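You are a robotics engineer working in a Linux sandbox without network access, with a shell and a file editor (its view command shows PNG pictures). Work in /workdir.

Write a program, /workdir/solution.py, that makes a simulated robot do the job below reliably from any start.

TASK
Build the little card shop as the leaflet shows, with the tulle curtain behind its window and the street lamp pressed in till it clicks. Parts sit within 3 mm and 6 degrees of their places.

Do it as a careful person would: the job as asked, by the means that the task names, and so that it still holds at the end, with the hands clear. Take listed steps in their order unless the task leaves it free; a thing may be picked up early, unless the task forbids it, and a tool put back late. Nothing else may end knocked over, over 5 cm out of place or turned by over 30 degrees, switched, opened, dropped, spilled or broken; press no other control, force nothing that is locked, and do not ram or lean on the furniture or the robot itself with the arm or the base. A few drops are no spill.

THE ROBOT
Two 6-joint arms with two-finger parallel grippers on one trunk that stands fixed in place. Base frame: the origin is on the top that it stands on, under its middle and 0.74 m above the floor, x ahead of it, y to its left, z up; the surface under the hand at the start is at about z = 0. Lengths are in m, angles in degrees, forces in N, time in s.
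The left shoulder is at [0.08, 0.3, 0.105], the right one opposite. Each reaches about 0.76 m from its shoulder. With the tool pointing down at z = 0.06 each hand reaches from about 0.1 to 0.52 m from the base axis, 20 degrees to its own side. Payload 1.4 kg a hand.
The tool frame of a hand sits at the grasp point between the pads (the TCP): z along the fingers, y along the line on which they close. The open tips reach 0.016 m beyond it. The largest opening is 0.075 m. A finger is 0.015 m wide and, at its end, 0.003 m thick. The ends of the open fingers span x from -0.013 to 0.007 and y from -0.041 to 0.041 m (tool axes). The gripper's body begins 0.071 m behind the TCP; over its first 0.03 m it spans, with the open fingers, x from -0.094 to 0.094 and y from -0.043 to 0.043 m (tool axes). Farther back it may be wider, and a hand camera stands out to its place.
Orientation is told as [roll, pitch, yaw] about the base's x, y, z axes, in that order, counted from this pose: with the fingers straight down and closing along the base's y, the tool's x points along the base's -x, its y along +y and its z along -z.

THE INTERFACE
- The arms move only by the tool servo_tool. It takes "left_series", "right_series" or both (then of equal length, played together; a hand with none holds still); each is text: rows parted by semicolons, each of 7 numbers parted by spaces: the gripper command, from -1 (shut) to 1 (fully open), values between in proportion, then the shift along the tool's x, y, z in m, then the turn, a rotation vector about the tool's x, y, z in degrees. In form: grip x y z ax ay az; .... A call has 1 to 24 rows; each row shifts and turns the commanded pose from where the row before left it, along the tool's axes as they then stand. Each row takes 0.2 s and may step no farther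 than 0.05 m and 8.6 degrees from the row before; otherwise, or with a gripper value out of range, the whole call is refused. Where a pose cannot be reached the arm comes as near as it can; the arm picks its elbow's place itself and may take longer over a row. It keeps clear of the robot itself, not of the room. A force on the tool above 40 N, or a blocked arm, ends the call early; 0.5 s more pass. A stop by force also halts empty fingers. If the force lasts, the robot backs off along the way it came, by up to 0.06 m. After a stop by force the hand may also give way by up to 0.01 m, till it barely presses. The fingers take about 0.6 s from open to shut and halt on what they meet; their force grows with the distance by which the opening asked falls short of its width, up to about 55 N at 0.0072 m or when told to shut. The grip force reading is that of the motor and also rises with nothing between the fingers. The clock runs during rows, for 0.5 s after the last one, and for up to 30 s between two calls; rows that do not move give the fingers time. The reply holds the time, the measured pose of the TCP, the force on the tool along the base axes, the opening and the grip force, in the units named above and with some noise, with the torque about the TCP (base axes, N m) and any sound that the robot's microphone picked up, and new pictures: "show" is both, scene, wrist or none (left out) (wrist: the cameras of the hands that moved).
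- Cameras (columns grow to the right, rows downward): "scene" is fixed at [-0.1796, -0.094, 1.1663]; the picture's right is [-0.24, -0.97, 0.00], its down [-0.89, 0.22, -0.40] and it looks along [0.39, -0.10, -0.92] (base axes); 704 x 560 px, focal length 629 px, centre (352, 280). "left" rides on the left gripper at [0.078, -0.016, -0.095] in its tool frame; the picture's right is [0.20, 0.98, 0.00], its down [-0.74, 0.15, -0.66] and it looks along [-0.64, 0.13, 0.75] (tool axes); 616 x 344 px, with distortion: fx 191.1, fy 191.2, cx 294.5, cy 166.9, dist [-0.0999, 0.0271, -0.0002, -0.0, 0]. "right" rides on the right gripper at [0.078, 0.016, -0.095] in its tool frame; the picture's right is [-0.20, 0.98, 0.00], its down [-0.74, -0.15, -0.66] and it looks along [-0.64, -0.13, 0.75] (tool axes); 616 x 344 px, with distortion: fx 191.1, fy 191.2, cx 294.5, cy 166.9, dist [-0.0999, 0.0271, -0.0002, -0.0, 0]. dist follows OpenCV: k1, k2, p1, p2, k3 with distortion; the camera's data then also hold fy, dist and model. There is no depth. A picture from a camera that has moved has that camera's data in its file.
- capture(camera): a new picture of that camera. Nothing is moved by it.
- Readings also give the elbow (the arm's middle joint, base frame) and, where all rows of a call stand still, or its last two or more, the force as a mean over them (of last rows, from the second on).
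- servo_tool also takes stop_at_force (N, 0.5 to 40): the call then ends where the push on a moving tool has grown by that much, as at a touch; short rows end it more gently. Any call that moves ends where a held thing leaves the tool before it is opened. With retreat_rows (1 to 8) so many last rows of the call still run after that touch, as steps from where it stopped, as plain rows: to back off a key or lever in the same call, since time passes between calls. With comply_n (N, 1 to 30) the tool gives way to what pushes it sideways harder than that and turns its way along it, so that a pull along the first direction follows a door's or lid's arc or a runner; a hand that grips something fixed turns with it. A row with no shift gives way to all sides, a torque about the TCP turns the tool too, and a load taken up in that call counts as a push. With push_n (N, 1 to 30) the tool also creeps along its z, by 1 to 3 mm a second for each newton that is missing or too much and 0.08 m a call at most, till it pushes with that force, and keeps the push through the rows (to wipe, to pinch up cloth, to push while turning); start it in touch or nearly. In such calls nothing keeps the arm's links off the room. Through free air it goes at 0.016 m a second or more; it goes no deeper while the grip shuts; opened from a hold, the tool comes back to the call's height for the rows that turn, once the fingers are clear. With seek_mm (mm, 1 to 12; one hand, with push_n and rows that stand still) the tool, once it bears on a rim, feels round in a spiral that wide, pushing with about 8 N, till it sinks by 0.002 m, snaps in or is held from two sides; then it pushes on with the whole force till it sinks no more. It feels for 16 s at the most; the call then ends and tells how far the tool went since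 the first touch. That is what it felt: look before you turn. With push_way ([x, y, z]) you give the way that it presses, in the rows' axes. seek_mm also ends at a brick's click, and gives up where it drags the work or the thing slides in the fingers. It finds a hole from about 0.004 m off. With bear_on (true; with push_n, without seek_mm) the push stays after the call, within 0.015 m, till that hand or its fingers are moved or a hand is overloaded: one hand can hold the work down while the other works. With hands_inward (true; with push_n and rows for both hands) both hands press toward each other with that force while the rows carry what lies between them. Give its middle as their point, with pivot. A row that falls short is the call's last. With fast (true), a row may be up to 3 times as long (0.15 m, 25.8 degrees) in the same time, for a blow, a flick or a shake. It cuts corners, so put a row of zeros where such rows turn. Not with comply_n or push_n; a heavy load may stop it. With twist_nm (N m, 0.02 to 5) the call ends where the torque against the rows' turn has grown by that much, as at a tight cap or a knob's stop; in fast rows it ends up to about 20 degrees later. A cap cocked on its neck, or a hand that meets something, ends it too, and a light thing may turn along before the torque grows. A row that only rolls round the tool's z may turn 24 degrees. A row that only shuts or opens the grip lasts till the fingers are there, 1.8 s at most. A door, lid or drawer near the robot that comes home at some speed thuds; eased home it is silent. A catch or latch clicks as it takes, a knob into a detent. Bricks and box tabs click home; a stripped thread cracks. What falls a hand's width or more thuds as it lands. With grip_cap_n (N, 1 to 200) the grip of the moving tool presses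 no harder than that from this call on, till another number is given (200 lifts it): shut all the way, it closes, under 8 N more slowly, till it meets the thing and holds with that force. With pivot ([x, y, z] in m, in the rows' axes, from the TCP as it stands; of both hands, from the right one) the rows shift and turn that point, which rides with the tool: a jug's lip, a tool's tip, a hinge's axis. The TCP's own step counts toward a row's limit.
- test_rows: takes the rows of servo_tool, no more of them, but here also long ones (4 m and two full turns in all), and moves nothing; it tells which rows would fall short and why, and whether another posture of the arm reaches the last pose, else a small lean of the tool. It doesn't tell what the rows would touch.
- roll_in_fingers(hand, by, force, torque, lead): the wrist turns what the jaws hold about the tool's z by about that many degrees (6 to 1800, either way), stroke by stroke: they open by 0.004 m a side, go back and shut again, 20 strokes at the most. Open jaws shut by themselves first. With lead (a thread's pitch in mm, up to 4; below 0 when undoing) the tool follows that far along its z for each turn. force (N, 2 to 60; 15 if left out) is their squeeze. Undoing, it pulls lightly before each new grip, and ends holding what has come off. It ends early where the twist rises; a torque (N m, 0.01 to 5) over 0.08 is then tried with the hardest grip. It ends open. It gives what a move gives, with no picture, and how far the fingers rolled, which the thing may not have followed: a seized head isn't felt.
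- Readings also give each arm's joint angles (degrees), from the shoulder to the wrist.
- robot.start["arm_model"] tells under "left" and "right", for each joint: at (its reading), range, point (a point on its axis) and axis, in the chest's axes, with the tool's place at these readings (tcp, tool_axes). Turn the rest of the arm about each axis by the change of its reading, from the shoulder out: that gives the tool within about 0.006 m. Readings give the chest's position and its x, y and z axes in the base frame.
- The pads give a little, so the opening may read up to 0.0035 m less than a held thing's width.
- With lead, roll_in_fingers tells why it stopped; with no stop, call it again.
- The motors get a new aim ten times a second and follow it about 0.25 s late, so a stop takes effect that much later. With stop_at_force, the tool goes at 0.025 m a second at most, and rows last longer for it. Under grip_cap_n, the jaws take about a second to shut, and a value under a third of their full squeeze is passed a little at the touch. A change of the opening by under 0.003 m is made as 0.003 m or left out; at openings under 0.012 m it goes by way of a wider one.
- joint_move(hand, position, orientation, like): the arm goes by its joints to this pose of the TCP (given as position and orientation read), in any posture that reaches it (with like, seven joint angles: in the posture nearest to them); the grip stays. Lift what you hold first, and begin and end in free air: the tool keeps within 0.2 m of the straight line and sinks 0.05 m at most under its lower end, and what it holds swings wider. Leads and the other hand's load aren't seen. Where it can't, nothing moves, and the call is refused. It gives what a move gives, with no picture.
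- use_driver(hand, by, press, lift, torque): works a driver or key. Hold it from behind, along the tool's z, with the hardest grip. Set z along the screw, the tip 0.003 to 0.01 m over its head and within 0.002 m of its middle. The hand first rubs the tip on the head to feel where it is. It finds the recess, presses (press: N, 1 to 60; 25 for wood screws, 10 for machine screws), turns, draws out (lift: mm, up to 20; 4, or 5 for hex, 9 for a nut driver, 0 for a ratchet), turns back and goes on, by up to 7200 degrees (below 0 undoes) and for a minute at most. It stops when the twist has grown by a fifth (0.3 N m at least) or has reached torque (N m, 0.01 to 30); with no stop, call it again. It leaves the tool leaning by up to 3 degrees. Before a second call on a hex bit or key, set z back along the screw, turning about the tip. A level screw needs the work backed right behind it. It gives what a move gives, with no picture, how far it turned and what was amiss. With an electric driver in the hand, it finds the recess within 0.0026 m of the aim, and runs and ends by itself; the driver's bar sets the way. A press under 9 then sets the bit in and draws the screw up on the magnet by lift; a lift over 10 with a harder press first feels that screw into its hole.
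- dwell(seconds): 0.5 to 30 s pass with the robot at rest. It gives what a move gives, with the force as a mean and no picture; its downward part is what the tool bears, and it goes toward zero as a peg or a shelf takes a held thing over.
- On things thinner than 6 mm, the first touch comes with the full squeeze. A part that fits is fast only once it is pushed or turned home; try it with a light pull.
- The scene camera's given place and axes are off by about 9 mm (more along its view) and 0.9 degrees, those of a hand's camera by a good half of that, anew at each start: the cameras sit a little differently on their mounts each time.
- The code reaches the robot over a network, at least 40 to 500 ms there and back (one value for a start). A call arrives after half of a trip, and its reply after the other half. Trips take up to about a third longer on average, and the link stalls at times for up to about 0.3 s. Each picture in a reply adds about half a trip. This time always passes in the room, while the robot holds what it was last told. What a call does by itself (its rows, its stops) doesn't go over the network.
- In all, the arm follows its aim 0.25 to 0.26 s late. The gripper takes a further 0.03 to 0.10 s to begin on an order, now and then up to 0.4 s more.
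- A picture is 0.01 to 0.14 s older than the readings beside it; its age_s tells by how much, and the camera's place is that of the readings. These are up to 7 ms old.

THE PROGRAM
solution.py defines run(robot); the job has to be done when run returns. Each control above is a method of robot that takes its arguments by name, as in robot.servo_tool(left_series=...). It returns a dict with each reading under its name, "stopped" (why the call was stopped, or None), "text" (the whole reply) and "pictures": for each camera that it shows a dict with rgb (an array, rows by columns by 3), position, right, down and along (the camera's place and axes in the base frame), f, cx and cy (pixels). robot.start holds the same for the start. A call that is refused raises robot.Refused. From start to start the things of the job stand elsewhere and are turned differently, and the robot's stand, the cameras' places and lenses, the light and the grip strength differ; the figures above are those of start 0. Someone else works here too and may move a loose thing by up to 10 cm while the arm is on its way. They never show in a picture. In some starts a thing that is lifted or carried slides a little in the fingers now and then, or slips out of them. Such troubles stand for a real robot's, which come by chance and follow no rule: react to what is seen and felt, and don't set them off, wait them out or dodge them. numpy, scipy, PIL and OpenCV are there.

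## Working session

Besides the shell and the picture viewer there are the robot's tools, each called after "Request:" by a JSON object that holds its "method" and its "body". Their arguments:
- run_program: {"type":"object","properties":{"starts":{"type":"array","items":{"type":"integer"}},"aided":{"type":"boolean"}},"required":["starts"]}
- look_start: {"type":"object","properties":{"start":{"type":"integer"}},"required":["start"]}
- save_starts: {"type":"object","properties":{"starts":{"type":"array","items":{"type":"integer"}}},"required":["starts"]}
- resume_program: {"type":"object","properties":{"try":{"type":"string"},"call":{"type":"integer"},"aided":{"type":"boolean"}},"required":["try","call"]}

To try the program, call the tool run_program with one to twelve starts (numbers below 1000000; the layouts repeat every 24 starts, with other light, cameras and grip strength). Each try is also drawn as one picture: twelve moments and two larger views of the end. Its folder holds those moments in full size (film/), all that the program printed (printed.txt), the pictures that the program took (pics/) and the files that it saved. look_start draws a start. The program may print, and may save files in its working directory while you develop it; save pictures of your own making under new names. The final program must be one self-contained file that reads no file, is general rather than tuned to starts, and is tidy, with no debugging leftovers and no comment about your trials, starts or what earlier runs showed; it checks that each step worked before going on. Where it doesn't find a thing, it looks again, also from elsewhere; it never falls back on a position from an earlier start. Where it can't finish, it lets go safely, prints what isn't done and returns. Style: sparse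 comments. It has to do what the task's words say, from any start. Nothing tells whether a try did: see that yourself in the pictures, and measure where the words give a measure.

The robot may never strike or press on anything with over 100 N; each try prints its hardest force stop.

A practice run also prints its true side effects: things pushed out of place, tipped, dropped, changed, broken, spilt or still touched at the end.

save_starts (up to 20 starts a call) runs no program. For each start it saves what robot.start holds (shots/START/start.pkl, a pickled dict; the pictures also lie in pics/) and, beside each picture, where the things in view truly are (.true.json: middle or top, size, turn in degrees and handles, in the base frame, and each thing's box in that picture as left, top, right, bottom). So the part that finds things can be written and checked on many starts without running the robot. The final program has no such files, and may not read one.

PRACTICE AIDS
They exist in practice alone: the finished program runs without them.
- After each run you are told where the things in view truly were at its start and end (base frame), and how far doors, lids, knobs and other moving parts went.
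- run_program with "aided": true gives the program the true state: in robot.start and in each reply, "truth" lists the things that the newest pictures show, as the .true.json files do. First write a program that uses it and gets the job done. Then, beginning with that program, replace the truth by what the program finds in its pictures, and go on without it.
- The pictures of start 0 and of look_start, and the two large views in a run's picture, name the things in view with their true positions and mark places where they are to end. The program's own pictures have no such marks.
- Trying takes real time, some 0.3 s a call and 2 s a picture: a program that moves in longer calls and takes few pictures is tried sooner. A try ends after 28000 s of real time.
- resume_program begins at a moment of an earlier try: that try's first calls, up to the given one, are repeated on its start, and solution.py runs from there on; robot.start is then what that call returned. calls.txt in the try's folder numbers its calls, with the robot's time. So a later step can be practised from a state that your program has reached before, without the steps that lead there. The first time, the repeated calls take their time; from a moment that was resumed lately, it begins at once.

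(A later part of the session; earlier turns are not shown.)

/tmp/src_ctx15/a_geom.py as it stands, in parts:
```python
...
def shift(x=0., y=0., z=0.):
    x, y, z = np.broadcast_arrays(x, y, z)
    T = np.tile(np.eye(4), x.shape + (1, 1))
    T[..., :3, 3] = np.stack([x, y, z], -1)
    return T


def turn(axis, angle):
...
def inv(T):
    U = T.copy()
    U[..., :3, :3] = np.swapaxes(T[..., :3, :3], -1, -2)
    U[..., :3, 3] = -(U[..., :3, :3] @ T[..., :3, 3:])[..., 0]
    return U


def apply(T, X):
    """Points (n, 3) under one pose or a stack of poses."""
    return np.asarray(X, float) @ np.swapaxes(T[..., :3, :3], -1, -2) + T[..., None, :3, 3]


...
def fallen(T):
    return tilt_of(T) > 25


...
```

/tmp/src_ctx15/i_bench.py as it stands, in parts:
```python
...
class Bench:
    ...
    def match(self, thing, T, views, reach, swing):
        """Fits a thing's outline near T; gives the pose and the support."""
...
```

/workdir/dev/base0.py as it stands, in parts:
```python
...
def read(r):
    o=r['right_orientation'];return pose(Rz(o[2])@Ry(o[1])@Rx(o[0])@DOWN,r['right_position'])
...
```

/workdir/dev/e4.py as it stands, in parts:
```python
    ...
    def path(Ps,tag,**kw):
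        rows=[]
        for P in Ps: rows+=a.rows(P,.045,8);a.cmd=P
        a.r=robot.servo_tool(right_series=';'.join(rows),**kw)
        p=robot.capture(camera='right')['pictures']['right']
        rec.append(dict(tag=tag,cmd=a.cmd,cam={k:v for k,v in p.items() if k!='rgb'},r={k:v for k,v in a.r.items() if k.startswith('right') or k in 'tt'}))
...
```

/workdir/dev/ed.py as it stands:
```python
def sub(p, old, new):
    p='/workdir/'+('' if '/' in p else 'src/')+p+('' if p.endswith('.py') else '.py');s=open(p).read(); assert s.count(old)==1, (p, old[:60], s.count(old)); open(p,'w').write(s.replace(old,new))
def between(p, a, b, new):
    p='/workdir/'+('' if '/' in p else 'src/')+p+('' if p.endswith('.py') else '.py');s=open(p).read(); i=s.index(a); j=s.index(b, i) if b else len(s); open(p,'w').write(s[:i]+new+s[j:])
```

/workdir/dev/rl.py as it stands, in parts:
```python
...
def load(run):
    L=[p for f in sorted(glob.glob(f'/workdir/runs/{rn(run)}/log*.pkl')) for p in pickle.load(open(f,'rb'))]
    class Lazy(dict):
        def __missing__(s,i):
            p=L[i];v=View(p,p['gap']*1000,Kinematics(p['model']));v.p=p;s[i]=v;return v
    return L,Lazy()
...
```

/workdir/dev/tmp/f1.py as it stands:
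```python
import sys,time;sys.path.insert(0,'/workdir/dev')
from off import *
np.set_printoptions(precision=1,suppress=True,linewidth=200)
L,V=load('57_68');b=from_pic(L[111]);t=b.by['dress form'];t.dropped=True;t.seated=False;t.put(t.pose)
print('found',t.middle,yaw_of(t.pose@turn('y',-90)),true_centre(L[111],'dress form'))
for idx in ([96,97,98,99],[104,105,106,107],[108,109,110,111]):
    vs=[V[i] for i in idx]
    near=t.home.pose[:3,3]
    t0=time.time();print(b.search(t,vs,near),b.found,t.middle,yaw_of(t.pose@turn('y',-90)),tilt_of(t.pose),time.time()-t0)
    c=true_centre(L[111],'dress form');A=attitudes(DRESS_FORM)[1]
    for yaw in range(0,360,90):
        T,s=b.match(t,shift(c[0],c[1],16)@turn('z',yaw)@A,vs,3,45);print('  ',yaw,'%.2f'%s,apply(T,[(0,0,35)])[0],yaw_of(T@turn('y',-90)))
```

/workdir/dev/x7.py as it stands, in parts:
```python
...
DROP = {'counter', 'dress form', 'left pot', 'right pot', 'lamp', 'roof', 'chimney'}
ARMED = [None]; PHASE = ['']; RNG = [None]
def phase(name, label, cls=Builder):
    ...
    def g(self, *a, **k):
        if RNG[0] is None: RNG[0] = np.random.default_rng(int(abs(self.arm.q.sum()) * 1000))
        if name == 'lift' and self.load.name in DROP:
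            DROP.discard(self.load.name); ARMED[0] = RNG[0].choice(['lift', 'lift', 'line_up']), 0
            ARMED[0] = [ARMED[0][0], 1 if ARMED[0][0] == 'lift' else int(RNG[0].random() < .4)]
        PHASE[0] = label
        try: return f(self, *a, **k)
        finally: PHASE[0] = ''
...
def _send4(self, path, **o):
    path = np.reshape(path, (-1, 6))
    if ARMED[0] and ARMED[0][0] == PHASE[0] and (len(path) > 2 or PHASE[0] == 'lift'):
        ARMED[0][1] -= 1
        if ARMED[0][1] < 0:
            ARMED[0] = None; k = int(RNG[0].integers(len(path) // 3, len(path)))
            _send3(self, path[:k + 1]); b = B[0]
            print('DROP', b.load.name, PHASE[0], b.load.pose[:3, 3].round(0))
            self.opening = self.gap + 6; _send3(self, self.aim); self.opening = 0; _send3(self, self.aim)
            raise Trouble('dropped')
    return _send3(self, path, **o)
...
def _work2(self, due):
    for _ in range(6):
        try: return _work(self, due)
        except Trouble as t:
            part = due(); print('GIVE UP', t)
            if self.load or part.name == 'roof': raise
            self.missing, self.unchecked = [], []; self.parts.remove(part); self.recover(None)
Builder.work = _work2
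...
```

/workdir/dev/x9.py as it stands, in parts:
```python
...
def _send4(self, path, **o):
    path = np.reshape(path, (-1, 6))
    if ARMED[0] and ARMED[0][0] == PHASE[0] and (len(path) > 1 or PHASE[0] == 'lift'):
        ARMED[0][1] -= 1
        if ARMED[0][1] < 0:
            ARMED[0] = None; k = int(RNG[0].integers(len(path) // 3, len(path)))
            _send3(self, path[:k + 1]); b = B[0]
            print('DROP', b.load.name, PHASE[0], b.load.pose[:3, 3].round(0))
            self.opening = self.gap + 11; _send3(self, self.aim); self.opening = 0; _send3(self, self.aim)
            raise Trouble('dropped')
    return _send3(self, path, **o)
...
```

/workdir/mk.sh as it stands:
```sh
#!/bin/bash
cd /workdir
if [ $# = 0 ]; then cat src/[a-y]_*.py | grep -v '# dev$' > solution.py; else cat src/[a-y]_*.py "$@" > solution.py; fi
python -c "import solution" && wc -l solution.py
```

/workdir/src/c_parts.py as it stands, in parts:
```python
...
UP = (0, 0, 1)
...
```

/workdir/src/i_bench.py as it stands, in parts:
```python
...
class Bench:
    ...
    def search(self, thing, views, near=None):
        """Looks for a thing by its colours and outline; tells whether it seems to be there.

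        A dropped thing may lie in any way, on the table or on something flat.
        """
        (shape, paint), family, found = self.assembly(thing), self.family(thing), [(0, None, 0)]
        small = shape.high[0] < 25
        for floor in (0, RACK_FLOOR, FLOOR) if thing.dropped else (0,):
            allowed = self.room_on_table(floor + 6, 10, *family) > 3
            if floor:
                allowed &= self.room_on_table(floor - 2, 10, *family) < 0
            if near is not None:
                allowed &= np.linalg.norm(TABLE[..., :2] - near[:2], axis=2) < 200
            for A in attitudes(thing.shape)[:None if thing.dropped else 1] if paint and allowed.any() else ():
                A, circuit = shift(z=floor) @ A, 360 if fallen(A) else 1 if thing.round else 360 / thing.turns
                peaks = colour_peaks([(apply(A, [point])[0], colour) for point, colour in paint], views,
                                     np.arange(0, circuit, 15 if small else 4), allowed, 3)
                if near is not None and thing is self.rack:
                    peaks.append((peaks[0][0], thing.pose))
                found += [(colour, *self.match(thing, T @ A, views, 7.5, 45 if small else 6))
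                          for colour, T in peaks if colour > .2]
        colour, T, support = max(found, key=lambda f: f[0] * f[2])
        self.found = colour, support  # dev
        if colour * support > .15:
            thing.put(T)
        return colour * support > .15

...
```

Request:
{"method": "run_program", "body": {"starts": [1,2,3,4,5,6], "aided": true}}

```text
start 1: the program ran to its end; ended at 632 s after 285 calls; force stops 0; side effects: none; picture: runs/058_start1/film.png
truly, at the start (base frame, m): shop plinth middle [0.328, -0.378, 0.051], turned -7.0 degrees; striped rear wall middle [0.435, -0.175, 0.048], turned -90.0 degrees; short side wall middle [0.267, -0.215, 0.048], turned -90.0 degrees; short side wall middle [0.323, -0.135, 0.048], turned -90.0 degrees; shop front wall middle [0.379, -0.175, 0.048], turned -90.0 degrees; tulle curtain middle [0.211, -0.215, 0.045], turned -90.0 degrees; arched gate middle [0.21, -0.125, 0.04], turned -90.0 degrees; little dress form middle [0.085, -0.629, 0.035], turned -158.0 degrees; little shop counter middle [0.104, -0.511, 0.017], turned 31.0 degrees; little rose pot middle [0.164, -0.466, 0.016], turned -161.0 degrees; little rose pot middle [0.152, -0.688, 0.016], turned 151.0 degrees; lattice roof middle [0.307, -0.584, 0.023], turned -94.0 degrees; roof sign middle [0.266, -0.13, 0.024], turned -90.0 degrees; brick chimney middle [0.372, -0.759, 0.017], turned -132.0 degrees; little street lamp middle [0.235, -0.758, 0.038], turned 58.0 degrees; blue house page middle [0.37, 0.245, 0.005], turned -92.0 degrees
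truly, at the end (base frame, m): shop plinth middle [0.328, -0.378, 0.051], turned -7.0 degrees; striped rear wall middle [0.354, -0.232, 0.021], turned -143.0 degrees; short side wall middle [0.264, -0.215, 0.048], turned -90.0 degrees; short side wall middle [0.323, -0.185, 0.02], turned 95.0 degrees; shop front wall middle [0.337, -0.473, 0.033], turned 82.0 degrees; tulle curtain middle [0.207, -0.214, 0.045], turned -90.0 degrees; arched gate middle [0.209, -0.124, 0.04], turned -90.0 degrees; little dress form middle [0.085, -0.629, 0.035], turned -158.0 degrees; little shop counter middle [0.104, -0.511, 0.017], turned 31.0 degrees; little rose pot middle [0.164, -0.466, 0.016], turned -161.0 degrees; little rose pot middle [0.152, -0.688, 0.016], turned 151.0 degrees; lattice roof middle [0.307, -0.584, 0.023], turned -94.0 degrees; roof sign middle [0.308, -0.405, 0.023], turned -109.0 degrees; brick chimney middle [0.372, -0.759, 0.017], turned -132.0 degrees; little street lamp middle [0.235, -0.758, 0.038], turned 58.0 degrees; blue house page middle [0.37, 0.245, 0.005], turned -92.0 degrees

start 2: the program ran to its end; ended at 642 s after 282 calls; force stops 0; side effects: none; picture: runs/058_start2/film.png
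truly, at the start (base frame, m): shop plinth middle [0.256, -0.348, 0.051], turned -97.0 degrees; striped rear wall middle [0.438, -0.128, 0.048], turned -90.0 degrees; short side wall middle [0.27, -0.168, 0.048], turned -90.0 degrees; short side wall middle [0.326, -0.088, 0.048], turned -90.0 degrees; shop front wall middle [0.382, -0.128, 0.048], turned -90.0 degrees; tulle curtain middle [0.214, -0.168, 0.045], turned -90.0 degrees; arched gate middle [0.212, -0.078, 0.04], turned -90.0 degrees; little shop counter middle [0.402, -0.458, 0.017], turned 118.0 degrees; little rose pot middle [0.44, -0.37, 0.016], turned 174.0 degrees; little rose pot middle [0.073, -0.577, 0.016], turned 152.0 degrees; lattice roof middle [0.381, -0.652, 0.023], turned -106.0 degrees; roof sign middle [0.268, -0.083, 0.024], turned -90.0 degrees; brick chimney middle [0.233, -0.552, 0.017], turned 106.0 degrees; little street lamp middle [0.277, -0.646, 0.038], turned 87.0 degrees; blue house page middle [0.37, 0.295, 0.005], turned -92.0 degrees; card shop leaflet middle [0.581, -0.356, 0.133], turned -87.0 degrees
truly, at the end (base frame, m): shop plinth middle [0.256, -0.348, 0.051], turned -97.0 degrees; striped rear wall middle [0.383, -0.347, 0.068], turned 45.0 degrees; short side wall middle [0.265, -0.166, 0.048], turned -90.0 degrees; short side wall middle [0.286, -0.279, 0.058], turned 173.0 degrees; shop front wall middle [0.382, -0.129, 0.048], turned -90.0 degrees; tulle curtain middle [0.215, -0.167, 0.045], turned -90.0 degrees; arched gate middle [0.21, -0.079, 0.04], turned -90.0 degrees; little dress form middle [0.13, -0.27, 0.035], turned 1.0 degrees; little shop counter middle [0.402, -0.458, 0.017], turned 118.0 degrees; little rose pot middle [0.073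, -0.577, 0.016], turned 152.0 degrees; lattice roof middle [0.381, -0.652, 0.023], turned -105.0 degrees; roof sign middle [0.434, -0.651, 0.011], turned 75.0 degrees; brick chimney middle [0.233, -0.552, 0.017], turned 106.0 degrees; little street lamp middle [0.277, -0.646, 0.038], turned 87.0 degrees; blue house page middle [0.37, 0.295, 0.005], turned -92.0 degrees; shop-front cover middle [0.218, 0.25, 0.006], turned -88.0 degrees

start 3: the program ran to its end; ended at 558 s after 283 calls; force stops 0; side effects: none; picture: runs/058_start3/film.png
truly, at the start (base frame, m): shop plinth middle [0.2, -0.493, 0.051], turned 176.0 degrees; striped rear wall middle [0.435, -0.275, 0.048], turned -90.0 degrees; short side wall middle [0.323, -0.235, 0.048], turned -90.0 degrees; shop front wall middle [0.379, -0.275, 0.048], turned -90.0 degrees; tulle curtain middle [0.211, -0.315, 0.045], turned -90.0 degrees; arched gate middle [0.21, -0.225, 0.04], turned -90.0 degrees; little dress form middle [0.224, -0.716, 0.035], turned 14.0 degrees; little shop counter middle [0.321, -0.671, 0.017], turned -24.0 degrees; little rose pot middle [0.424, -0.438, 0.016], turned -68.0 degrees; little rose pot middle [0.432, -0.492, 0.016], turned -14.0 degrees; lattice roof middle [0.401, -0.835, 0.023], turned 90.0 degrees; roof sign middle [0.266, -0.23, 0.024], turned -90.0 degrees; brick chimney middle [0.096, -0.761, 0.017], turned 21.0 degrees; little street lamp middle [0.302, -0.727, 0.038], turned 119.0 degrees; slotted panel stand middle [0.322, -0.275, 0.009], turned -90.0 degrees; pink house page middle [0.37, 0.415, 0.005], turned -88.0 degrees
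truly, at the end (base frame, m): shop plinth middle [0.2, -0.493, 0.051], turned 176.0 degrees; striped rear wall middle [0.269, -0.508, 0.055], turned -161.0 degrees; short side wall middle [0.263, -0.309, 0.048], turned -90.0 degrees; short side wall middle [0.32, -0.235, 0.048], turned -90.0 degrees; shop front wall middle [0.422, -0.274, 0.02], turned -90.0 degrees; tulle curtain middle [0.278, -0.403, 0.013], turned -75.0 degrees; arched gate middle [0.21, -0.223, 0.04], turned -90.0 degrees; little dress form middle [0.224, -0.716, 0.035], turned 14.0 degrees; little shop counter middle [0.321, -0.671, 0.017], turned -24.0 degrees; little rose pot middle [0.424, -0.438, 0.016], turned -68.0 degrees; little rose pot middle [0.432, -0.492, 0.016], turned -14.0 degrees; lattice roof middle [0.401, -0.835, 0.023], turned 90.0 degrees; roof sign middle [0.266, -0.23, 0.024], turned -90.0 degrees; brick chimney middle [0.096, -0.761, 0.017], turned 21.0 degrees; little street lamp middle [0.302, -0.727, 0.038], turned 119.0 degrees; pink house page middle [0.37, 0.415, 0.005], turned -88.0 degrees

start 4: the program ran to its end; ended at 566 s after 293 calls; force stops 0; side effects: none; picture: runs/058_start4/film.png
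truly, at the start (base frame, m): shop plinth middle [0.337, -0.335, 0.051], turned 175.0 degrees; striped rear wall middle [0.41, -0.138, 0.048], turned -95.0 degrees; short side wall middle [0.239, -0.164, 0.048], turned -95.0 degrees; short side wall middle [0.301, -0.089, 0.048], turned -95.0 degrees; shop front wall middle [0.354, -0.133, 0.048], turned -95.0 degrees; tulle curtain middle [0.183, -0.159, 0.045], turned -95.0 degrees; arched gate middle [0.189, -0.069, 0.04], turned -95.0 degrees; little dress form middle [0.095, -0.414, 0.035], turned 62.0 degrees; little shop counter middle [0.26, -0.564, 0.017], turned -137.0 degrees; little rose pot middle [0.145, -0.435, 0.016], turned -12.0 degrees; little rose pot middle [0.057, -0.574, 0.016], turned -46.0 degrees; lattice roof middle [0.374, -0.565, 0.023], turned 82.0 degrees; roof sign middle [0.245, -0.079, 0.024], turned -95.0 degrees; brick chimney middle [0.195, -0.534, 0.017], turned 122.0 degrees; little street lamp middle [0.194, -0.576, 0.038], turned 107.0 degrees; blue house page middle [0.37, 0.295, 0.005], turned -92.0 degrees
truly, at the end (base frame, m): shop plinth middle [0.311, -0.381, 0.051], turned 175.0 degrees; striped rear wall middle [0.379, -0.136, 0.046], turned -95.0 degrees; short side wall middle [0.24, -0.164, 0.048], turned -95.0 degrees; short side wall middle [0.297, -0.089, 0.048], turned -95.0 degrees; shop front wall middle [0.349, -0.132, 0.048], turned -95.0 degrees; tulle curtain middle [0.338, -0.266, 0.013], turned 136.0 degrees; arched gate middle [0.187, -0.071, 0.04], turned -95.0 degrees; little shop counter middle [0.26, -0.564, 0.017], turned -137.0 degrees; little rose pot middle [0.145, -0.435, 0.016], turned -12.0 degrees; little rose pot middle [0.057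, -0.574, 0.016], turned -46.0 degrees; lattice roof middle [0.374, -0.565, 0.023], turned 82.0 degrees; roof sign middle [0.471, -0.619, 0.002], turned 170.0 degrees; brick chimney middle [0.195, -0.534, 0.017], turned 122.0 degrees; little street lamp middle [0.194, -0.576, 0.038], turned 107.0 degrees; blue house page middle [0.37, 0.295, 0.005], turned -92.0 degrees; shop-front cover middle [0.218, 0.25, 0.006], turned -88.0 degrees

start 5: the program ran to its end; ended at 560 s after 296 calls; force stops 0; side effects: none; picture: runs/058_start5/film.png
truly, at the start (base frame, m): shop plinth middle [0.273, -0.293, 0.051], turned -85.0 degrees; striped rear wall middle [0.441, -0.077, 0.048], turned -92.0 degrees; short side wall middle [0.272, -0.111, 0.048], turned -92.0 degrees; short side wall middle [0.331, -0.033, 0.048], turned -92.0 degrees; shop front wall middle [0.385, -0.075, 0.048], turned -92.0 degrees; tulle curtain middle [0.216, -0.11, 0.045], turned -92.0 degrees; arched gate middle [0.218, -0.02, 0.04], turned -92.0 degrees; little dress form middle [0.436, -0.237, 0.035], turned 81.0 degrees; little shop counter middle [0.036, -0.523, 0.017], turned 68.0 degrees; little rose pot middle [0.155, -0.595, 0.016], turned 168.0 degrees; little rose pot middle [0.155, -0.358, 0.016], turned -4.0 degrees; lattice roof middle [0.374, -0.571, 0.023], turned -94.0 degrees; roof sign middle [0.273, -0.026, 0.024], turned -92.0 degrees; brick chimney middle [0.444, -0.319, 0.017], turned -46.0 degrees; little street lamp middle [0.271, -0.547, 0.038], turned 110.0 degrees; blue house page middle [0.37, 0.345, 0.005], turned -92.0 degrees
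truly, at the end (base frame, m): shop plinth middle [0.274, -0.293, 0.051], turned -85.0 degrees; striped rear wall middle [0.335, -0.287, 0.058], turned 95.0 degrees; short side wall middle [0.27, -0.11, 0.048], turned -92.0 degrees; short side wall middle [0.287, -0.219, 0.058], turned -175.0 degrees; shop front wall middle [0.315, -0.354, 0.071], turned 178.0 degrees; tulle curtain middle [0.211, -0.107, 0.045], turned -92.0 degrees; arched gate middle [0.282, -0.166, 0.011], turned 109.0 degrees; little dress form middle [0.436, -0.237, 0.035], turned 81.0 degrees; little shop counter middle [0.036, -0.523, 0.017], turned 68.0 degrees; little rose pot middle [0.155, -0.595, 0.016], turned 168.0 degrees; little rose pot middle [0.155, -0.358, 0.016], turned -4.0 degrees; lattice roof middle [0.374, -0.571, 0.023], turned -94.0 degrees; roof sign middle [0.273, -0.032, 0.024], turned -92.0 degrees; little street lamp middle [0.271, -0.547, 0.038], turned 110.0 degrees; blue house page middle [0.37, 0.345, 0.005], turned -92.0 degrees; slotted panel stand middle [0.327, -0.073, 0.009], turned -92.0 degrees

start 6: the program ran to its end; ended at 549 s after 272 calls; force stops 0; side effects: none; picture: runs/058_start6/film.png
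truly, at the start (base frame, m): shop plinth middle [0.285, -0.32, 0.051], turned -90.0 degrees; striped rear wall middle [0.414, -0.07, 0.048], turned -86.0 degrees; short side wall middle [0.249, -0.122, 0.048], turned -86.0 degrees; short side wall middle [0.299, -0.038, 0.048], turned -86.0 degrees; shop front wall middle [0.358, -0.074, 0.048], turned -86.0 degrees; tulle curtain middle [0.193, -0.125, 0.045], turned -86.0 degrees; arched gate middle [0.185, -0.036, 0.04], turned -86.0 degrees; little dress form middle [0.417, -0.288, 0.035], turned 30.0 degrees; little shop counter middle [0.154, -0.274, 0.017], turned 148.0 degrees; little rose pot middle [0.344, -0.517, 0.016], turned 39.0 degrees; little rose pot middle [0.286, -0.51, 0.016], turned -66.0 degrees; lattice roof middle [0.382, -0.674, 0.023], turned 83.0 degrees; roof sign middle [0.242, -0.037, 0.024], turned -86.0 degrees; brick chimney middle [0.136, -0.518, 0.017], turned 112.0 degrees; little street lamp middle [0.246, -0.641, 0.038], turned 111.0 degrees; blue house page middle [0.37, 0.345, 0.005], turned -92.0 degrees
truly, at the end (base frame, m): shop plinth middle [0.28, -0.387, 0.051], turned -93.0 degrees; striped rear wall middle [0.429, -0.07, 0.016], turned -87.0 degrees; short side wall middle [0.246, -0.122, 0.048], turned -86.0 degrees; short side wall middle [0.257, -0.04, 0.037], turned -86.0 degrees; shop front wall middle [0.426, -0.068, 0.02], turned -87.0 degrees; tulle curtain middle [0.188, -0.116, 0.045], turned -86.0 degrees; arched gate middle [0.183, 0.023, 0.022], turned 92.0 degrees; little dress form middle [0.417, -0.288, 0.035], turned 30.0 degrees; little shop counter middle [0.154, -0.274, 0.017], turned 148.0 degrees; little rose pot middle [0.344, -0.517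, 0.016], turned 39.0 degrees; little rose pot middle [0.286, -0.51, 0.016], turned -66.0 degrees; lattice roof middle [0.382, -0.674, 0.023], turned 83.0 degrees; brick chimney middle [0.136, -0.518, 0.017], turned 112.0 degrees; little street lamp middle [0.246, -0.641, 0.038], turned 111.0 degrees; blue house page middle [0.37, 0.345, 0.005], turned -92.0 degrees; slotted panel stand middle [0.3, -0.078, 0.009], turned -86.0 degrees
```

```bash
cd /workdir; for s in 1 2 3 4 5 6; do echo "-- $s"; grep -E "^DROP|^LAND|^T " runs/058_start$s/dev.txt | grep -v "^T dropped" | sed 's/  */ /g; s/\. / /g; s/\.\]/]/g; s/LAND [a-z ]* rack/r/; s/plinth/p/; s/call.*//' | tr '\n' '|' | sed 's/DROP/\n/g' | cut -c1-190; echo; done
```

```text
-- 1

 curtain lift [ 202 -214 81]|r [ 38 -114 44] p [-140 148] tilt 5 pic 46 |
 rear wall line_up [ 374 -264 128]|r [83 52 57] p [ 30 125] tilt 18 pic 54 |
 left wall line_up [ 283 -241 131]|r [ 40 -58 48] p [-84 154] tilt 5 pic 62 |r [58 14 56] p [-11 145] tilt 99 pic 62 |
 right wall lift [ 257 -213 123]|r [ 39 -52 48] p [-78 155] tilt 5 pic 69 |r [58 14 56] p [-11 144] tilt 99 pic 69 |
 gate lift [ 200 -123 108]|r [ -51 -112 41] p [-148 238] tilt 0 pic 76 |
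 front wall line_up [ 319 -398 122]|r [228 25 85] p [ 21 -23] tilt 90 pic 85 |
 sign line_up [ 348 -474 127]|r [231 -13 23] p [-17 -29] tilt 87 pic 93 |

-- 2

 curtain lift [ 202 -172 67]|r [ 40 -108 44] p [-175 -63] tilt 5 pic 46 |
 rear wall line_up [ 330 -309 132]|r [222 59 67] p [-16 126] tilt 90 pic 54 |
 left wall line_up [ 274 -285 111]|r [ 41 -52 47] p [-180 -8] tilt 2 pic 63 |r [152 -36 57] p [-72 21] tilt 0 pic 63 |
 right wall lift [ 257 -169 67]|r [ 40 -57 48] p [-182 -13] tilt 5 pic 70 |r [153 -37 58] p [-72 21] tilt 0 pic 70 |
 gate lift [203 -83 80]|r [ -49 -111 40] p [-262 -79] tilt 5 pic 77 |
 front wall lift [ 370 -135 78]|r [ 2 59 48] p [-233 97] tilt 2 pic 84 |
 sign line_up [ 369 -641 60]|r [526 110 11] p [279 214] tilt 123 pic 93 |

-- 3

 curtain line_up [ 188 -446 138]|r [129 -45 12] p [-72 -95] tilt 95 pic 47 |
 rear wall line_up [ 266 -523 125]|r [234 -54 55] p [-70 10] tilt 24 pic 55 |
 left wall lift [ 311 -235 111]|r [ 40 -55 48] p [ -54 -182] tilt 2 pic 62 |r [-40 3 48] p [-107 -266] tilt 5 pic 62 |
 right wall lift [ 255 -312 97]|r [ 39 -58 47] p [ -51 -183] tilt 2 pic 69 |r [-39 3 48] p [-107 -266] tilt 5 pic 69 |
 gate lift [ 200 -224 82]|r [ -53 -110 39] p [ 8 -270] tilt 2 pic 76 |
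 front wall lift [ 366 -275 66]|r [ -1 100 20] p [-206 -234] tilt 90 pic 83 |T the hand did not get where it was sent|r [-45 -54 24] p [ -47 -267] tilt 0 pic 89 |

-- 4

 curtain line_up [ 287 -321 129]|r [132 53 12] p [ -17 -117] tilt 95 pic 56 |
 rear wall lift [ 403 -138 124]|r [ 0 81 47] p [ -46 -250] tilt 46 pic 63 |
 left wall lift [292 -89 77]|r [ 42 -55 49] p [ 91 -210] tilt 2 pic 70 |r [-39 -4 48] p [ 38 -290] tilt 3 pic 70 |
 right wall lift [ 230 -162 122]|r [ 42 -55 48] p [ 90 -209] tilt 5 pic 77 |r [-39 -5 48] p [ 38 -290] tilt 3 pic 77 |
 gate lift [182 -68 66]|r [ -45 -116 40] p [ 150 -298] tilt 3 pic 84 |T the fingers did not close on it|r [-2 50 48] p [ -16 -251] tilt 5 pic 90 |
 sign line_up [ 389 -548 130]|r [471 219 2] p [-180 223] tilt 90 pic 98 |

-- 5

 curtain lift [ 209 -113 124]|r [ 37 -114 44] p [-191 -45] tilt 5 pic 46 |
 rear wall line_up [ 329 -293 123]|r [216 13 57] p [-1 61] tilt 0 pic 55 |
 left wall line_up [ 279 -225 111]|r [ 40 -56 47] p [-181 14] tilt 2 pic 64 |r [149 -38 57] p [-72 19] tilt 0 pic 64 |
 right wall lift [ 265 -115 66]|r [ 40 -55 48] p [-183 13] tilt 0 pic 71 |r [150 -36 58] p [-72 19] tilt 0 pic 71 |
 gate line_up [ 243 -165 141]|r [ 96 -43 12] p [-126 19] tilt 90 pic 79 |
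 front wall line_up [ 269 -280 133]|r [283 -5 71] p [64 36] tilt 100 pic 87 |
 sign lift [269 -31 116]|r [-38 -54 24] p [-260 22] tilt 0 pic 94 |

-- 6

 curtain lift [ 198 -130 117]|r [ 31 -117 44] p [-266 -106] tilt 5 pic 46 |
 rear wall lift [414 -79 66]|r [ -0 124 16] p [-324 130] tilt 111 pic 53 |
 left wall lift [305 -44 111]|r [ 41 -57 47] p [-263 -45] tilt 2 pic 60 |r [-39 -44 36] p [-343 -41] tilt 65 pic 60 |
 right wall lift [ 251 -127 96]|r [ 41 -60 48] p [-263 -48] tilt 2 pic 67 |r [-39 -45 36] p [-343 -41] tilt 65 pic 67 |
 gate lift [190 -40 108]|r [-108 -114 21] p [-404 -118] tilt 101 pic 74 |
 front wall lift [363 -78 120]|r [ -2 124 20] p [-326 130] tilt 110 pic 81 |T stopped in row 3 (right hand): the force on the tool changed by as much as was asked; the commanded pose now lie
```

```bash
cd /workdir && python - <<'E'
import sys;sys.path.insert(0,'/workdir/dev')
from ed import *
sub('i_bench','''        colour, T, support = max(found, key=lambda f: f[0] * f[2])
''','''        for colour, T, _ in sorted(found[1:], key=lambda f: f[0] * f[2])[-2:]:
            middle = shift(*apply(T, [(shape.low + shape.high) / 2])[0])
            found += [(colour, *self.match(thing, middle @ turn('z', yaw) @ inv(middle) @ T, views, 9, 30))
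                      for yaw in range(0, 360, 45) if fallen(T)]
        colour, T, support = max(found, key=lambda f: f[0] * f[2])
''')
s=open('dev/x7.py').read()
a=s.index("            DROP.discard(self.load.name)");b=s.index("        PHASE[0] = label")
s=s[:a]+"            DROP.discard(self.load.name); ARMED[0] = [['lift', 1], ['lift', 1], ['lift', 1], ['line_up', 0], ['line_up', 1], ['line_up', 1]][RNG[0].integers(6)]\n"+s[b:]
s=s.replace('self.gap + 6','self.gap + 11')
s=s.replace("""            if self.load or part.name == 'roof': raise
""","""            if self.load or part.name == 'roof' or part.slot: raise
""")
open('dev/x7.py','w').write(s)
E
./mk.sh dev/hook.py dev/x6.py; python dev/tmp/f1.py | grep True; ./mk.sh dev/hook.py dev/x6.py dev/x7.py
```

```text
2264 solution.py
True (np.float32(0.5735754), np.float64(0.6632180717975926)) [ 253.2 -233.3   28. ] 68.09445539638641 94.306256891266 13.038936614990234
True (np.float32(0.5954126), np.float64(0.619683574686883)) [ 252.9 -233.6   27.9] 68.22385978247009 94.89505212325554 13.406705379486084
True (np.float32(0.6329175), np.float64(0.5208498414125221)) [ 252.6 -233.7   28.3] 68.02928071670802 94.35353715070418 11.273665189743042
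2310 solution.py
```

Request:
{"method": "run_program", "body": {"starts": [7,8,9,10,11,12], "aided": true}}

```text
start 7: the program ran to its end; ended at 2264 s after 1238 calls; force stops 0; side effects: none; picture: runs/059_start7/film.png
truly, at the start (base frame, m): shop plinth middle [0.277, -0.409, 0.051], turned -91.0 degrees; striped rear wall middle [0.441, -0.2, 0.048], turned -90.0 degrees; short side wall middle [0.273, -0.24, 0.048], turned -90.0 degrees; short side wall middle [0.329, -0.16, 0.048], turned -90.0 degrees; shop front wall middle [0.385, -0.2, 0.048], turned -90.0 degrees; tulle curtain middle [0.217, -0.24, 0.045], turned -90.0 degrees; arched gate middle [0.215, -0.15, 0.04], turned -90.0 degrees; little dress form middle [0.254, -0.595, 0.035], turned 125.0 degrees; little shop counter middle [0.142, -0.502, 0.017], turned -58.0 degrees; little rose pot middle [0.352, -0.561, 0.016], turned -112.0 degrees; little rose pot middle [0.399, -0.486, 0.016], turned -54.0 degrees; lattice roof middle [0.365, -0.708, 0.023], turned -90.0 degrees; roof sign middle [0.271, -0.155, 0.024], turned -90.0 degrees; brick chimney middle [0.058, -0.53, 0.017], turned 61.0 degrees; little street lamp middle [0.219, -0.68, 0.038], turned 113.0 degrees; blue house page middle [0.37, 0.245, 0.005], turned -92.0 degrees
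truly, at the end (base frame, m): shop plinth middle [0.276, -0.41, 0.051], turned -90.0 degrees; short side wall middle [0.296, -0.482, 0.058], turned 180.0 degrees; short side wall middle [0.296, -0.338, 0.058], turned 180.0 degrees; shop front wall middle [0.254, -0.41, 0.058], turned -90.0 degrees; tulle curtain middle [0.268, -0.436, 0.047], turned 90.0 degrees; arched gate middle [0.237, -0.372, 0.042], turned 91.0 degrees; little rose pot middle [0.218, -0.456, 0.024], turned -49.0 degrees; little rose pot middle [0.483, -0.554, 0.011], turned -74.0 degrees; lattice roof middle [0.296, -0.41, 0.118], turned -91.0 degrees; roof sign middle [0.297, -0.393, 0.149], turned -92.0 degrees; brick chimney middle [0.295, -0.445, 0.148], turned 89.0 degrees; little street lamp middle [0.217, -0.33, 0.046], turned 138.0 degrees; blue house page middle [0.37, 0.245, 0.005], turned -92.0 degrees; scrapbook leaflet middle [0.579, 0.38, 0.133], turned -90.0 degrees; back cover middle [0.23, 0.38, 0.035], turned -90.0 degrees; shop-front cover middle [0.218, 0.2, 0.006], turned -88.0 degrees

start 8: the program ran to its end; ended at 2424 s after 1290 calls; force stops 0; side effects: none; picture: runs/059_start8/film.png
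truly, at the start (base frame, m): shop plinth middle [0.331, -0.431, 0.051], turned -6.0 degrees; striped rear wall middle [0.435, -0.175, 0.048], turned -90.0 degrees; short side wall middle [0.267, -0.215, 0.048], turned -90.0 degrees; short side wall middle [0.323, -0.135, 0.048], turned -90.0 degrees; shop front wall middle [0.379, -0.175, 0.048], turned -90.0 degrees; tulle curtain middle [0.211, -0.215, 0.045], turned -90.0 degrees; little dress form middle [0.099, -0.497, 0.035], turned -52.0 degrees; little shop counter middle [0.056, -0.584, 0.017], turned 4.0 degrees; little rose pot middle [0.355, -0.295, 0.016], turned -101.0 degrees; little rose pot middle [0.188, -0.522, 0.016], turned 76.0 degrees; lattice roof middle [0.381, -0.678, 0.023], turned -81.0 degrees; roof sign middle [0.266, -0.13, 0.024], turned -90.0 degrees; brick chimney middle [0.242, -0.647, 0.017], turned 78.0 degrees; little street lamp middle [0.158, -0.689, 0.038], turned 80.0 degrees; blue house page middle [0.37, 0.245, 0.005], turned -92.0 degrees; slotted panel stand middle [0.322, -0.175, 0.009], turned -90.0 degrees
truly, at the end (base frame, m): shop plinth middle [0.331, -0.431, 0.051], turned -6.0 degrees; short side wall middle [0.405, -0.419, 0.058], turned 84.0 degrees; short side wall middle [0.262, -0.402, 0.058], turned 84.0 degrees; shop front wall middle [0.329, -0.453, 0.058], turned -6.0 degrees; tulle curtain middle [0.356, -0.441, 0.047], turned 173.0 degrees; arched gate middle [0.289, -0.465, 0.042], turned 175.0 degrees; little dress form middle [0.358, -0.42, 0.043], turned -130.0 degrees; little rose pot middle [0.371, -0.493, 0.024], turned 45.0 degrees; little rose pot middle [0.33, -0.489, 0.024], turned -108.0 degrees; lattice roof middle [0.334,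 -0.411, 0.118], turned -7.0 degrees; roof sign middle [0.318, -0.409, 0.149], turned 172.0 degrees; brick chimney middle [0.369, -0.415, 0.148], turned -7.0 degrees; little street lamp middle [0.245, -0.481, 0.046], turned 21.0 degrees; blue house page middle [0.37, 0.245, 0.005], turned -92.0 degrees; scrapbook leaflet middle [0.579, 0.38, 0.133], turned -90.0 degrees; back cover middle [0.23, 0.38, 0.035], turned -90.0 degrees

start 9: the program ran to its end; ended at 2082 s after 1244 calls; force stops 0; side effects: none; picture: runs/059_start9/film.png
truly, at the start (base frame, m): shop plinth middle [0.214, -0.43, 0.051], turned 85.0 degrees; striped rear wall middle [0.422, -0.192, 0.048], turned -83.0 degrees; short side wall middle [0.26, -0.251, 0.048], turned -83.0 degrees; short side wall middle [0.306, -0.165, 0.048], turned -83.0 degrees; shop front wall middle [0.367, -0.199, 0.048], turned -83.0 degrees; tulle curtain middle [0.204, -0.258, 0.045], turned -83.0 degrees; arched gate middle [0.193, -0.168, 0.04], turned -83.0 degrees; little dress form middle [0.432, -0.353, 0.035], turned 96.0 degrees; little shop counter middle [0.253, -0.611, 0.017], turned 20.0 degrees; little rose pot middle [0.388, -0.504, 0.016], turned 126.0 degrees; little rose pot middle [0.193, -0.672, 0.016], turned -58.0 degrees; lattice roof middle [0.377, -0.656, 0.023], turned 96.0 degrees; roof sign middle [0.249, -0.167, 0.024], turned -83.0 degrees; brick chimney middle [0.106, -0.619, 0.017], turned 105.0 degrees; little street lamp middle [0.237, -0.72, 0.038], turned 117.0 degrees; blue house page middle [0.37, 0.245, 0.005], turned -92.0 degrees
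truly, at the end (base frame, m): shop plinth middle [0.214, -0.429, 0.051], turned 84.0 degrees; striped rear wall middle [0.152, -0.422, 0.058], turned 84.0 degrees; short side wall middle [0.202, -0.355, 0.058], turned 173.0 degrees; shop front wall middle [0.236, -0.431, 0.058], turned 84.0 degrees; tulle curtain middle [0.225, -0.404, 0.047], turned -97.0 degrees; arched gate middle [0.248, -0.471, 0.042], turned -97.0 degrees; little rose pot middle [0.276, -0.39, 0.024], turned 137.0 degrees; little rose pot middle [0.272, -0.429, 0.024], turned 116.0 degrees; lattice roof middle [0.194, -0.426, 0.118], turned 85.0 degrees; roof sign middle [0.193, -0.442, 0.149], turned 85.0 degrees; brick chimney middle [0.197, -0.391, 0.148], turned 84.0 degrees; little street lamp middle [0.265, -0.515, 0.046], turned 93.0 degrees; blue house page middle [0.37, 0.245, 0.005], turned -92.0 degrees; scrapbook leaflet middle [0.579, 0.38, 0.133], turned -90.0 degrees; back cover middle [0.23, 0.38, 0.035], turned -90.0 degrees; shop-front cover middle [0.218, 0.2, 0.006], turned -88.0 degrees

start 10: the program ran to its end; ended at 2206 s after 1258 calls; force stops 0; side effects: none; picture: runs/059_start10/film.png
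truly, at the start (base frame, m): shop plinth middle [0.335, -0.303, 0.051], turned -83.0 degrees; striped rear wall middle [0.404, -0.082, 0.048], turned -90.0 degrees; short side wall middle [0.236, -0.123, 0.048], turned -90.0 degrees; short side wall middle [0.292, -0.043, 0.048], turned -90.0 degrees; shop front wall middle [0.348, -0.083, 0.048], turned -90.0 degrees; tulle curtain middle [0.18, -0.123, 0.045], turned -90.0 degrees; arched gate middle [0.178, -0.033, 0.04], turned -90.0 degrees; little dress form middle [0.134, -0.412, 0.035], turned -51.0 degrees; little shop counter middle [0.229, -0.509, 0.017], turned 165.0 degrees; little rose pot middle [0.108, -0.644, 0.016], turned 75.0 degrees; little rose pot middle [0.172, -0.462, 0.016], turned -80.0 degrees; lattice roof middle [0.384, -0.57, 0.023], turned -81.0 degrees; roof sign middle [0.234, -0.038, 0.024], turned -90.0 degrees; brick chimney middle [0.205, -0.397, 0.017], turned -136.0 degrees; little street lamp middle [0.277, -0.634, 0.038], turned 67.0 degrees; blue house page middle [0.37, 0.345, 0.005], turned -92.0 degrees
truly, at the end (base frame, m): shop plinth middle [0.335, -0.303, 0.051], turned -85.0 degrees; striped rear wall middle [0.397, -0.297, 0.058], turned -85.0 degrees; short side wall middle [0.361, -0.373, 0.058], turned -175.0 degrees; short side wall middle [0.348, -0.229, 0.058], turned -175.0 degrees; shop front wall middle [0.313, -0.305, 0.058], turned -85.0 degrees; tulle curtain middle [0.329, -0.33, 0.047], turned -85.0 degrees; arched gate middle [0.292, -0.268, 0.042], turned 96.0 degrees; little dress form middle [0.301, -0.624, 0.012], turned -108.0 degrees; little shop counter middle [0.365, -0.266, 0.025], turned -86.0 degrees; little rose pot middle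 [0.281, -0.354, 0.024], turned 82.0 degrees; little rose pot middle [0.275, -0.314, 0.026], turned -58.0 degrees; lattice roof middle [0.355, -0.302, 0.118], turned -86.0 degrees; roof sign middle [0.353, -0.285, 0.149], turned -87.0 degrees; brick chimney middle [0.357, -0.337, 0.148], turned 4.0 degrees; little street lamp middle [0.267, -0.229, 0.047], turned 148.0 degrees; blue house page middle [0.37, 0.345, 0.005], turned -92.0 degrees

start 11: the program ran to its end; ended at 2488 s after 1229 calls; force stops 0; side effects: none; picture: runs/059_start11/film.png
truly, at the start (base frame, m): shop plinth middle [0.132, -0.477, 0.051], turned -176.0 degrees; striped rear wall middle [0.425, -0.223, 0.048], turned -100.0 degrees; short side wall middle [0.253, -0.233, 0.048], turned -100.0 degrees; short side wall middle [0.322, -0.164, 0.048], turned -100.0 degrees; shop front wall middle [0.37, -0.213, 0.048], turned -100.0 degrees; tulle curtain middle [0.198, -0.223, 0.045], turned -100.0 degrees; arched gate middle [0.212, -0.134, 0.04], turned -100.0 degrees; little dress form middle [0.324, -0.545, 0.035], turned 112.0 degrees; little shop counter middle [0.377, -0.6, 0.017], turned 103.0 degrees; little rose pot middle [0.399, -0.4, 0.016], turned -37.0 degrees; little rose pot middle [0.069, -0.646, 0.016], turned 105.0 degrees; lattice roof middle [0.388, -0.728, 0.023], turned -176.0 degrees; roof sign middle [0.267, -0.149, 0.024], turned -100.0 degrees; brick chimney middle [0.313, -0.429, 0.017], turned -14.0 degrees; little street lamp middle [0.206, -0.692, 0.038], turned 98.0 degrees; blue house page middle [0.37, 0.245, 0.005], turned -92.0 degrees
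truly, at the end (base frame, m): shop plinth middle [0.126, -0.497, 0.051], turned 179.0 degrees; shop front wall middle [0.126, -0.475, 0.058], turned 179.0 degrees; lattice roof middle [0.125, -0.519, 0.118], turned 179.0 degrees; roof sign middle [0.265, -0.096, 0.013], turned -108.0 degrees; brick chimney middle [0.09, -0.518, 0.148], turned -91.0 degrees; blue house page middle [0.37, 0.245, 0.005], turned -92.0 degrees; scrapbook leaflet middle [0.579, 0.38, 0.133], turned -90.0 degrees; slotted panel stand middle [0.313, -0.203, 0.009], turned -100.0 degrees; back cover middle [0.23, 0.38, 0.035], turned -90.0 degrees; shop-front cover middle [0.218, 0.2, 0.006], turned -88.0 degrees; pink house page middle [0.37, 0.515, 0.005], turned -88.0 degrees; wooden spacer bead middle [0.218, -0.054, 0.005], turned 90.0 degrees; wooden spacer bead middle [0.168, -0.054, 0.005], turned 90.0 degrees; brass thumb nut middle [0.27, 0.08, 0.006], turned 90.0 degrees; wooden spacer bead middle [0.218, -0.006, 0.005], turned 90.0 degrees; wooden spacer bead middle [0.218, 0.09, 0.005], turned 90.0 degrees

start 12: the program ran to its end; ended at 2576 s after 1361 calls; force stops 0; side effects: none; picture: runs/059_start12/film.png
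truly, at the start (base frame, m): shop plinth middle [0.334, -0.369, 0.051], turned 99.0 degrees; striped rear wall middle [0.357, -0.094, 0.048], turned -79.0 degrees; short side wall middle [0.2, -0.166, 0.048], turned -79.0 degrees; short side wall middle [0.24, -0.076, 0.048], turned -79.0 degrees; shop front wall middle [0.302, -0.105, 0.048], turned -79.0 degrees; tulle curtain middle [0.145, -0.177, 0.045], turned -79.0 degrees; arched gate middle [0.126, -0.089, 0.04], turned -79.0 degrees; little dress form middle [0.355, -0.542, 0.035], turned -26.0 degrees; little shop counter middle [0.16, -0.627, 0.017], turned 163.0 degrees; little rose pot middle [0.434, -0.155, 0.016], turned -84.0 degrees; little rose pot middle [0.166, -0.528, 0.016], turned -15.0 degrees; lattice roof middle [0.404, -0.667, 0.023], turned 83.0 degrees; roof sign middle [0.182, -0.083, 0.024], turned -79.0 degrees; brick chimney middle [0.463, -0.427, 0.017], turned -75.0 degrees; little street lamp middle [0.242, -0.62, 0.038], turned 92.0 degrees; blue house page middle [0.37, 0.345, 0.005], turned -92.0 degrees
truly, at the end (base frame, m): shop plinth middle [0.334, -0.369, 0.051], turned 99.0 degrees; striped rear wall middle [0.273, -0.379, 0.058], turned 100.0 degrees; short side wall middle [0.302, -0.3, 0.058], turned -171.0 degrees; short side wall middle [0.326, -0.443, 0.058], turned -171.0 degrees; shop front wall middle [0.356, -0.365, 0.058], turned 99.0 degrees; tulle curtain middle [0.338, -0.342, 0.047], turned 100.0 degrees; arched gate middle [0.379, -0.399, 0.042], turned -82.0 degrees; little dress form middle [0.407, -0.482, 0.012], turned -81.0 degrees; little shop counter middle [0.306, -0.408, 0.025], turned -80.0 degrees; little rose pot middle [0.134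, -0.615, 0.016], turned -179.0 degrees; little rose pot middle [0.384, -0.314, 0.024], turned -28.0 degrees; lattice roof middle [0.428, -0.497, 0.057], turned 63.0 degrees; roof sign middle [0.183, -0.083, 0.024], turned -79.0 degrees; brick chimney middle [0.437, -0.42, 0.017], turned -40.0 degrees; little street lamp middle [0.406, -0.438, 0.046], turned -45.0 degrees; blue house page middle [0.37, 0.345, 0.005], turned -92.0 degrees
```

```bash
cd /workdir; cat > dev/inj.sh <<'E'
for f in runs/$1_*/dev.txt; do echo -n $f; grep -E "^DROP|^FOUND|GIVE UP|^Trouble|^Stopping|^The " $f | grep -v ": dropped" | sed 's/Trouble with the //; s/stopped in row.*(right hand): //' | cut -c1-50 | uniq -c | awk '{$1=($1>1?"x"$1:"");printf "%s |",$0}' | sed 's/ DROP/\n  /g; s/FOUND //g' | cut -c1-400; echo; done
E
bash dev/inj.sh 059
```

```text
runs/059_start10/dev.txt off 2 z 35/35 tilt 0/0 pic 33 |
   counter line_up [ 314. -357. 125.] | off 1 z 10/10 tilt 90/90 pic 57 |
   dress form line_up [ 300. -382. 139.] | off 223 z 9/11 tilt 94/95 pic 89 |x6 dress form: no grasp will do. | GIVE UP the dress form could not be set in |
   left pot line_up [ 265. -307. 89.] |
   right pot lift [ 98. -637. 76.] | off 2 z 9/11 tilt 85/86 pic 175 | right pot: the right pot is not where it was. | off 4 z 11/11 tilt 85/86 pic 185 | right pot: the right pot is not where it was. | off 3 z 10/11 tilt 84/86 pic 195 | right pot: the right pot is not where it was. | off 3 z 11/11 tilt 84/86 pic 205 | right pot: the right pot is not where it was. | off 3 z 10/11 tilt 83/86 pic 215
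   lamp line_up [ 302. -359. 140.] |x4 lamp: the hand did not get where it was sent. | lamp: the lamp is not where it was. | off 1 z 9/9 tilt 90/91 pic 260 | lamp: it did not click. | GIVE UP the lamp could not be set in |
   roof lift [ 377. -564. 69.] | off 2 z 22/22 tilt 0/0 pic 289 |
   chimney lift [ 191. -390. 94.] | off 1 z 8/9 tilt 90/90 pic 314 | The shop is built. |

runs/059_start11/dev.txt off 0 z 51/51 tilt 0/0 pic 44 |
   counter line_up [ 151. -537. 26.] |
   dress form line_up [ 92. -516. 56.] | off 2 z 12/12 tilt 94/95 pic 85 | The gate does not stand right; it is taken again. |
   left pot lift [ 58. -647. 45.] | off 1 z 12/11 tilt 84/86 pic 180 |
   right pot lift [ 389. -404. 104.] | off 1 z 15/16 tilt 178/180 pic 211 |x6 right pot: no grasp will do. | GIVE UP the right pot could not be set in |
   lamp line_up [ 200. -442. 54.] |x3 lamp: the hand did not get where it was sent. | lamp: the lamp is not where it was. | off 3 z 10/9 tilt 92/90 pic 235 | sign: the held thing left the tool; the commanded |x6 sign: the fingers did not close on it. | GIVE UP the sign could not be set in | Stopping: the sign could not be set in. |

runs/059_start12/dev.txt
   counter lift [ 162. -634. 58.] | off 2 z 8/10 tilt 90/90 pic 50 |
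   dress form lift [ 362. -554. 122.] | off 3 z 12/12 tilt 95/95 pic 81 |x6 dress form: no grasp will do. | GIVE UP the dress form could not be set in |x3 The curtain does not stand right; it is taken agai |
   left pot line_up [ 398. -367. 122.] | off 2 z 25/26 tilt 77/66 pic 189 | left pot: the held thing left the tool; the comman | off 1 z 16/16 tilt 177/180 pic 212 |x2 left pot: the hand did not get to it. | left pot: the hand did not get where it was sent. |x2 left pot: no grasp will do. | GIVE UP the left pot could not be set in |
   right pot line_up [ 392. -324. 41.] |
   lamp line_up [ 412. -449. 59.] |x2 lamp: the hand did not get where it was sent. | lamp: the lamp is not where it was. | off 2 z 9/9 tilt 91/90 pic 246 |
   roof line_up [ 396. -488. 151.] | off 56 z 23/57 tilt 0/51 pic 302 | roof: the roof is nowhere to be seen. | off 178 z 40/57 tilt 4/51 pic 334 | roof: the roof is nowhere to be seen. | off 178 z 40/57 tilt 4/51 pic 362 | roof: the roof is nowhere to be seen. | off 178 z 40/57 tilt 4/51 pic 390 | roof: the roof is nowhere to be seen. | off 167 z 31/57 tilt 5/51 pic 402 |x2 roof: no grasp will do

runs/059_start7/dev.txt
   counter line_up [ 317. -375. 27.] |
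   dress form line_up [ 296. -436. 71.] | The curtain does not stand right; it is taken agai |
   left pot lift [ 407. -489. 106.] | off 3 z 14/16 tilt 179/0 pic 146 |x6 left pot: no grasp will do. | GIVE UP the left pot could not be set in |
   right pot line_up [ 223. -454. 27.] |
   lamp line_up [ 233. -370. 145.] | off 2 z 55/54 tilt 0/0 pic 173 | lamp: the lamp is not where it was. | off 3 z 10/9 tilt 91/91 pic 194 | lamp: the held thing left the tool; the commanded | off 2 z 9/9 tilt 91/91 pic 205 | The gate does not stand right; it is taken again. |
   roof lift [ 370. -710. 129.] | off 4 z 26/23 tilt 1/0 pic 279 |
   chimney lift [ 68. -532. 125.] | off 1 z 17/17 tilt 0/0 pic 303 | The shop is built. |

runs/059_start8/dev.txt
   counter line_up [ 299. -393. 86.] | off 7 z 31/32 tilt 172/26 pic 79 |x6 counter: no grasp will do. | GIVE UP the counter could not be set in |
   dress form lift [ 97. -501. 108.] | off 213 z 50/11 tilt 2/95 pic 126 | dress form: the dress form is nowhere to be seen. | off 1 z 11/11 tilt 95/95 pic 134 |
   left pot lift [ 186. -523. 63.] | off 2 z 11/11 tilt 84/86 pic 221 | left pot: the hand did not get to it. | left pot: the held thing left the tool; the comman | off 2 z 11/11 tilt 87/86 pic 234 |
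   right pot lift [ 353. -293. 77.] | off 4 z 11/11 tilt 85/86 pic 259 | right pot: the right pot is not where it was. | off 4 z 10/11 tilt 85/86 pic 269 | right pot: the right pot is not where it was. | off 3 z 11/11 tilt 85/86 pic 279 |
   lamp lift [ 158. -686. 72.] | off 3 z 39/38 tilt 0/0 pic 310 |
   roof lift [ 377. -674. 130.] | off 3 z 25/23 tilt 1/0 pic 334 |
   chimney line_up [ 319. -545. 163.] | off 2 z 18/17 tilt 0/180 pic 359 | The shop is built. |

runs/059_start9/dev.txt
   counter lift [ 246. -607. 47.] | off 1 z 11/10 tilt 89/90 pic 50 |
   dress form line_up [ 196. -405. 55.] |
   left pot line_up [ 265. -430. 69.] | off 1 z 26/25 tilt 81/63 pic 154 |
   right pot lift [ 379. -501. 88.] | off 2 z 13/11 tilt 83/86 pic 180 | right pot: the fingers did not close on it. | right pot: the held thing left the tool; the comma | off 2 z 10/11 tilt 84/86 pic 201 |
   lamp lift [ 233. -719. 105.] | off 4 z 7/9 tilt 90/91 pic 226 | lamp: it did not click. |
   chimney lift [ 100. -620. 139.] | off 1 z 8/9 tilt 90/90 pic 287 | The shop is built. |
```

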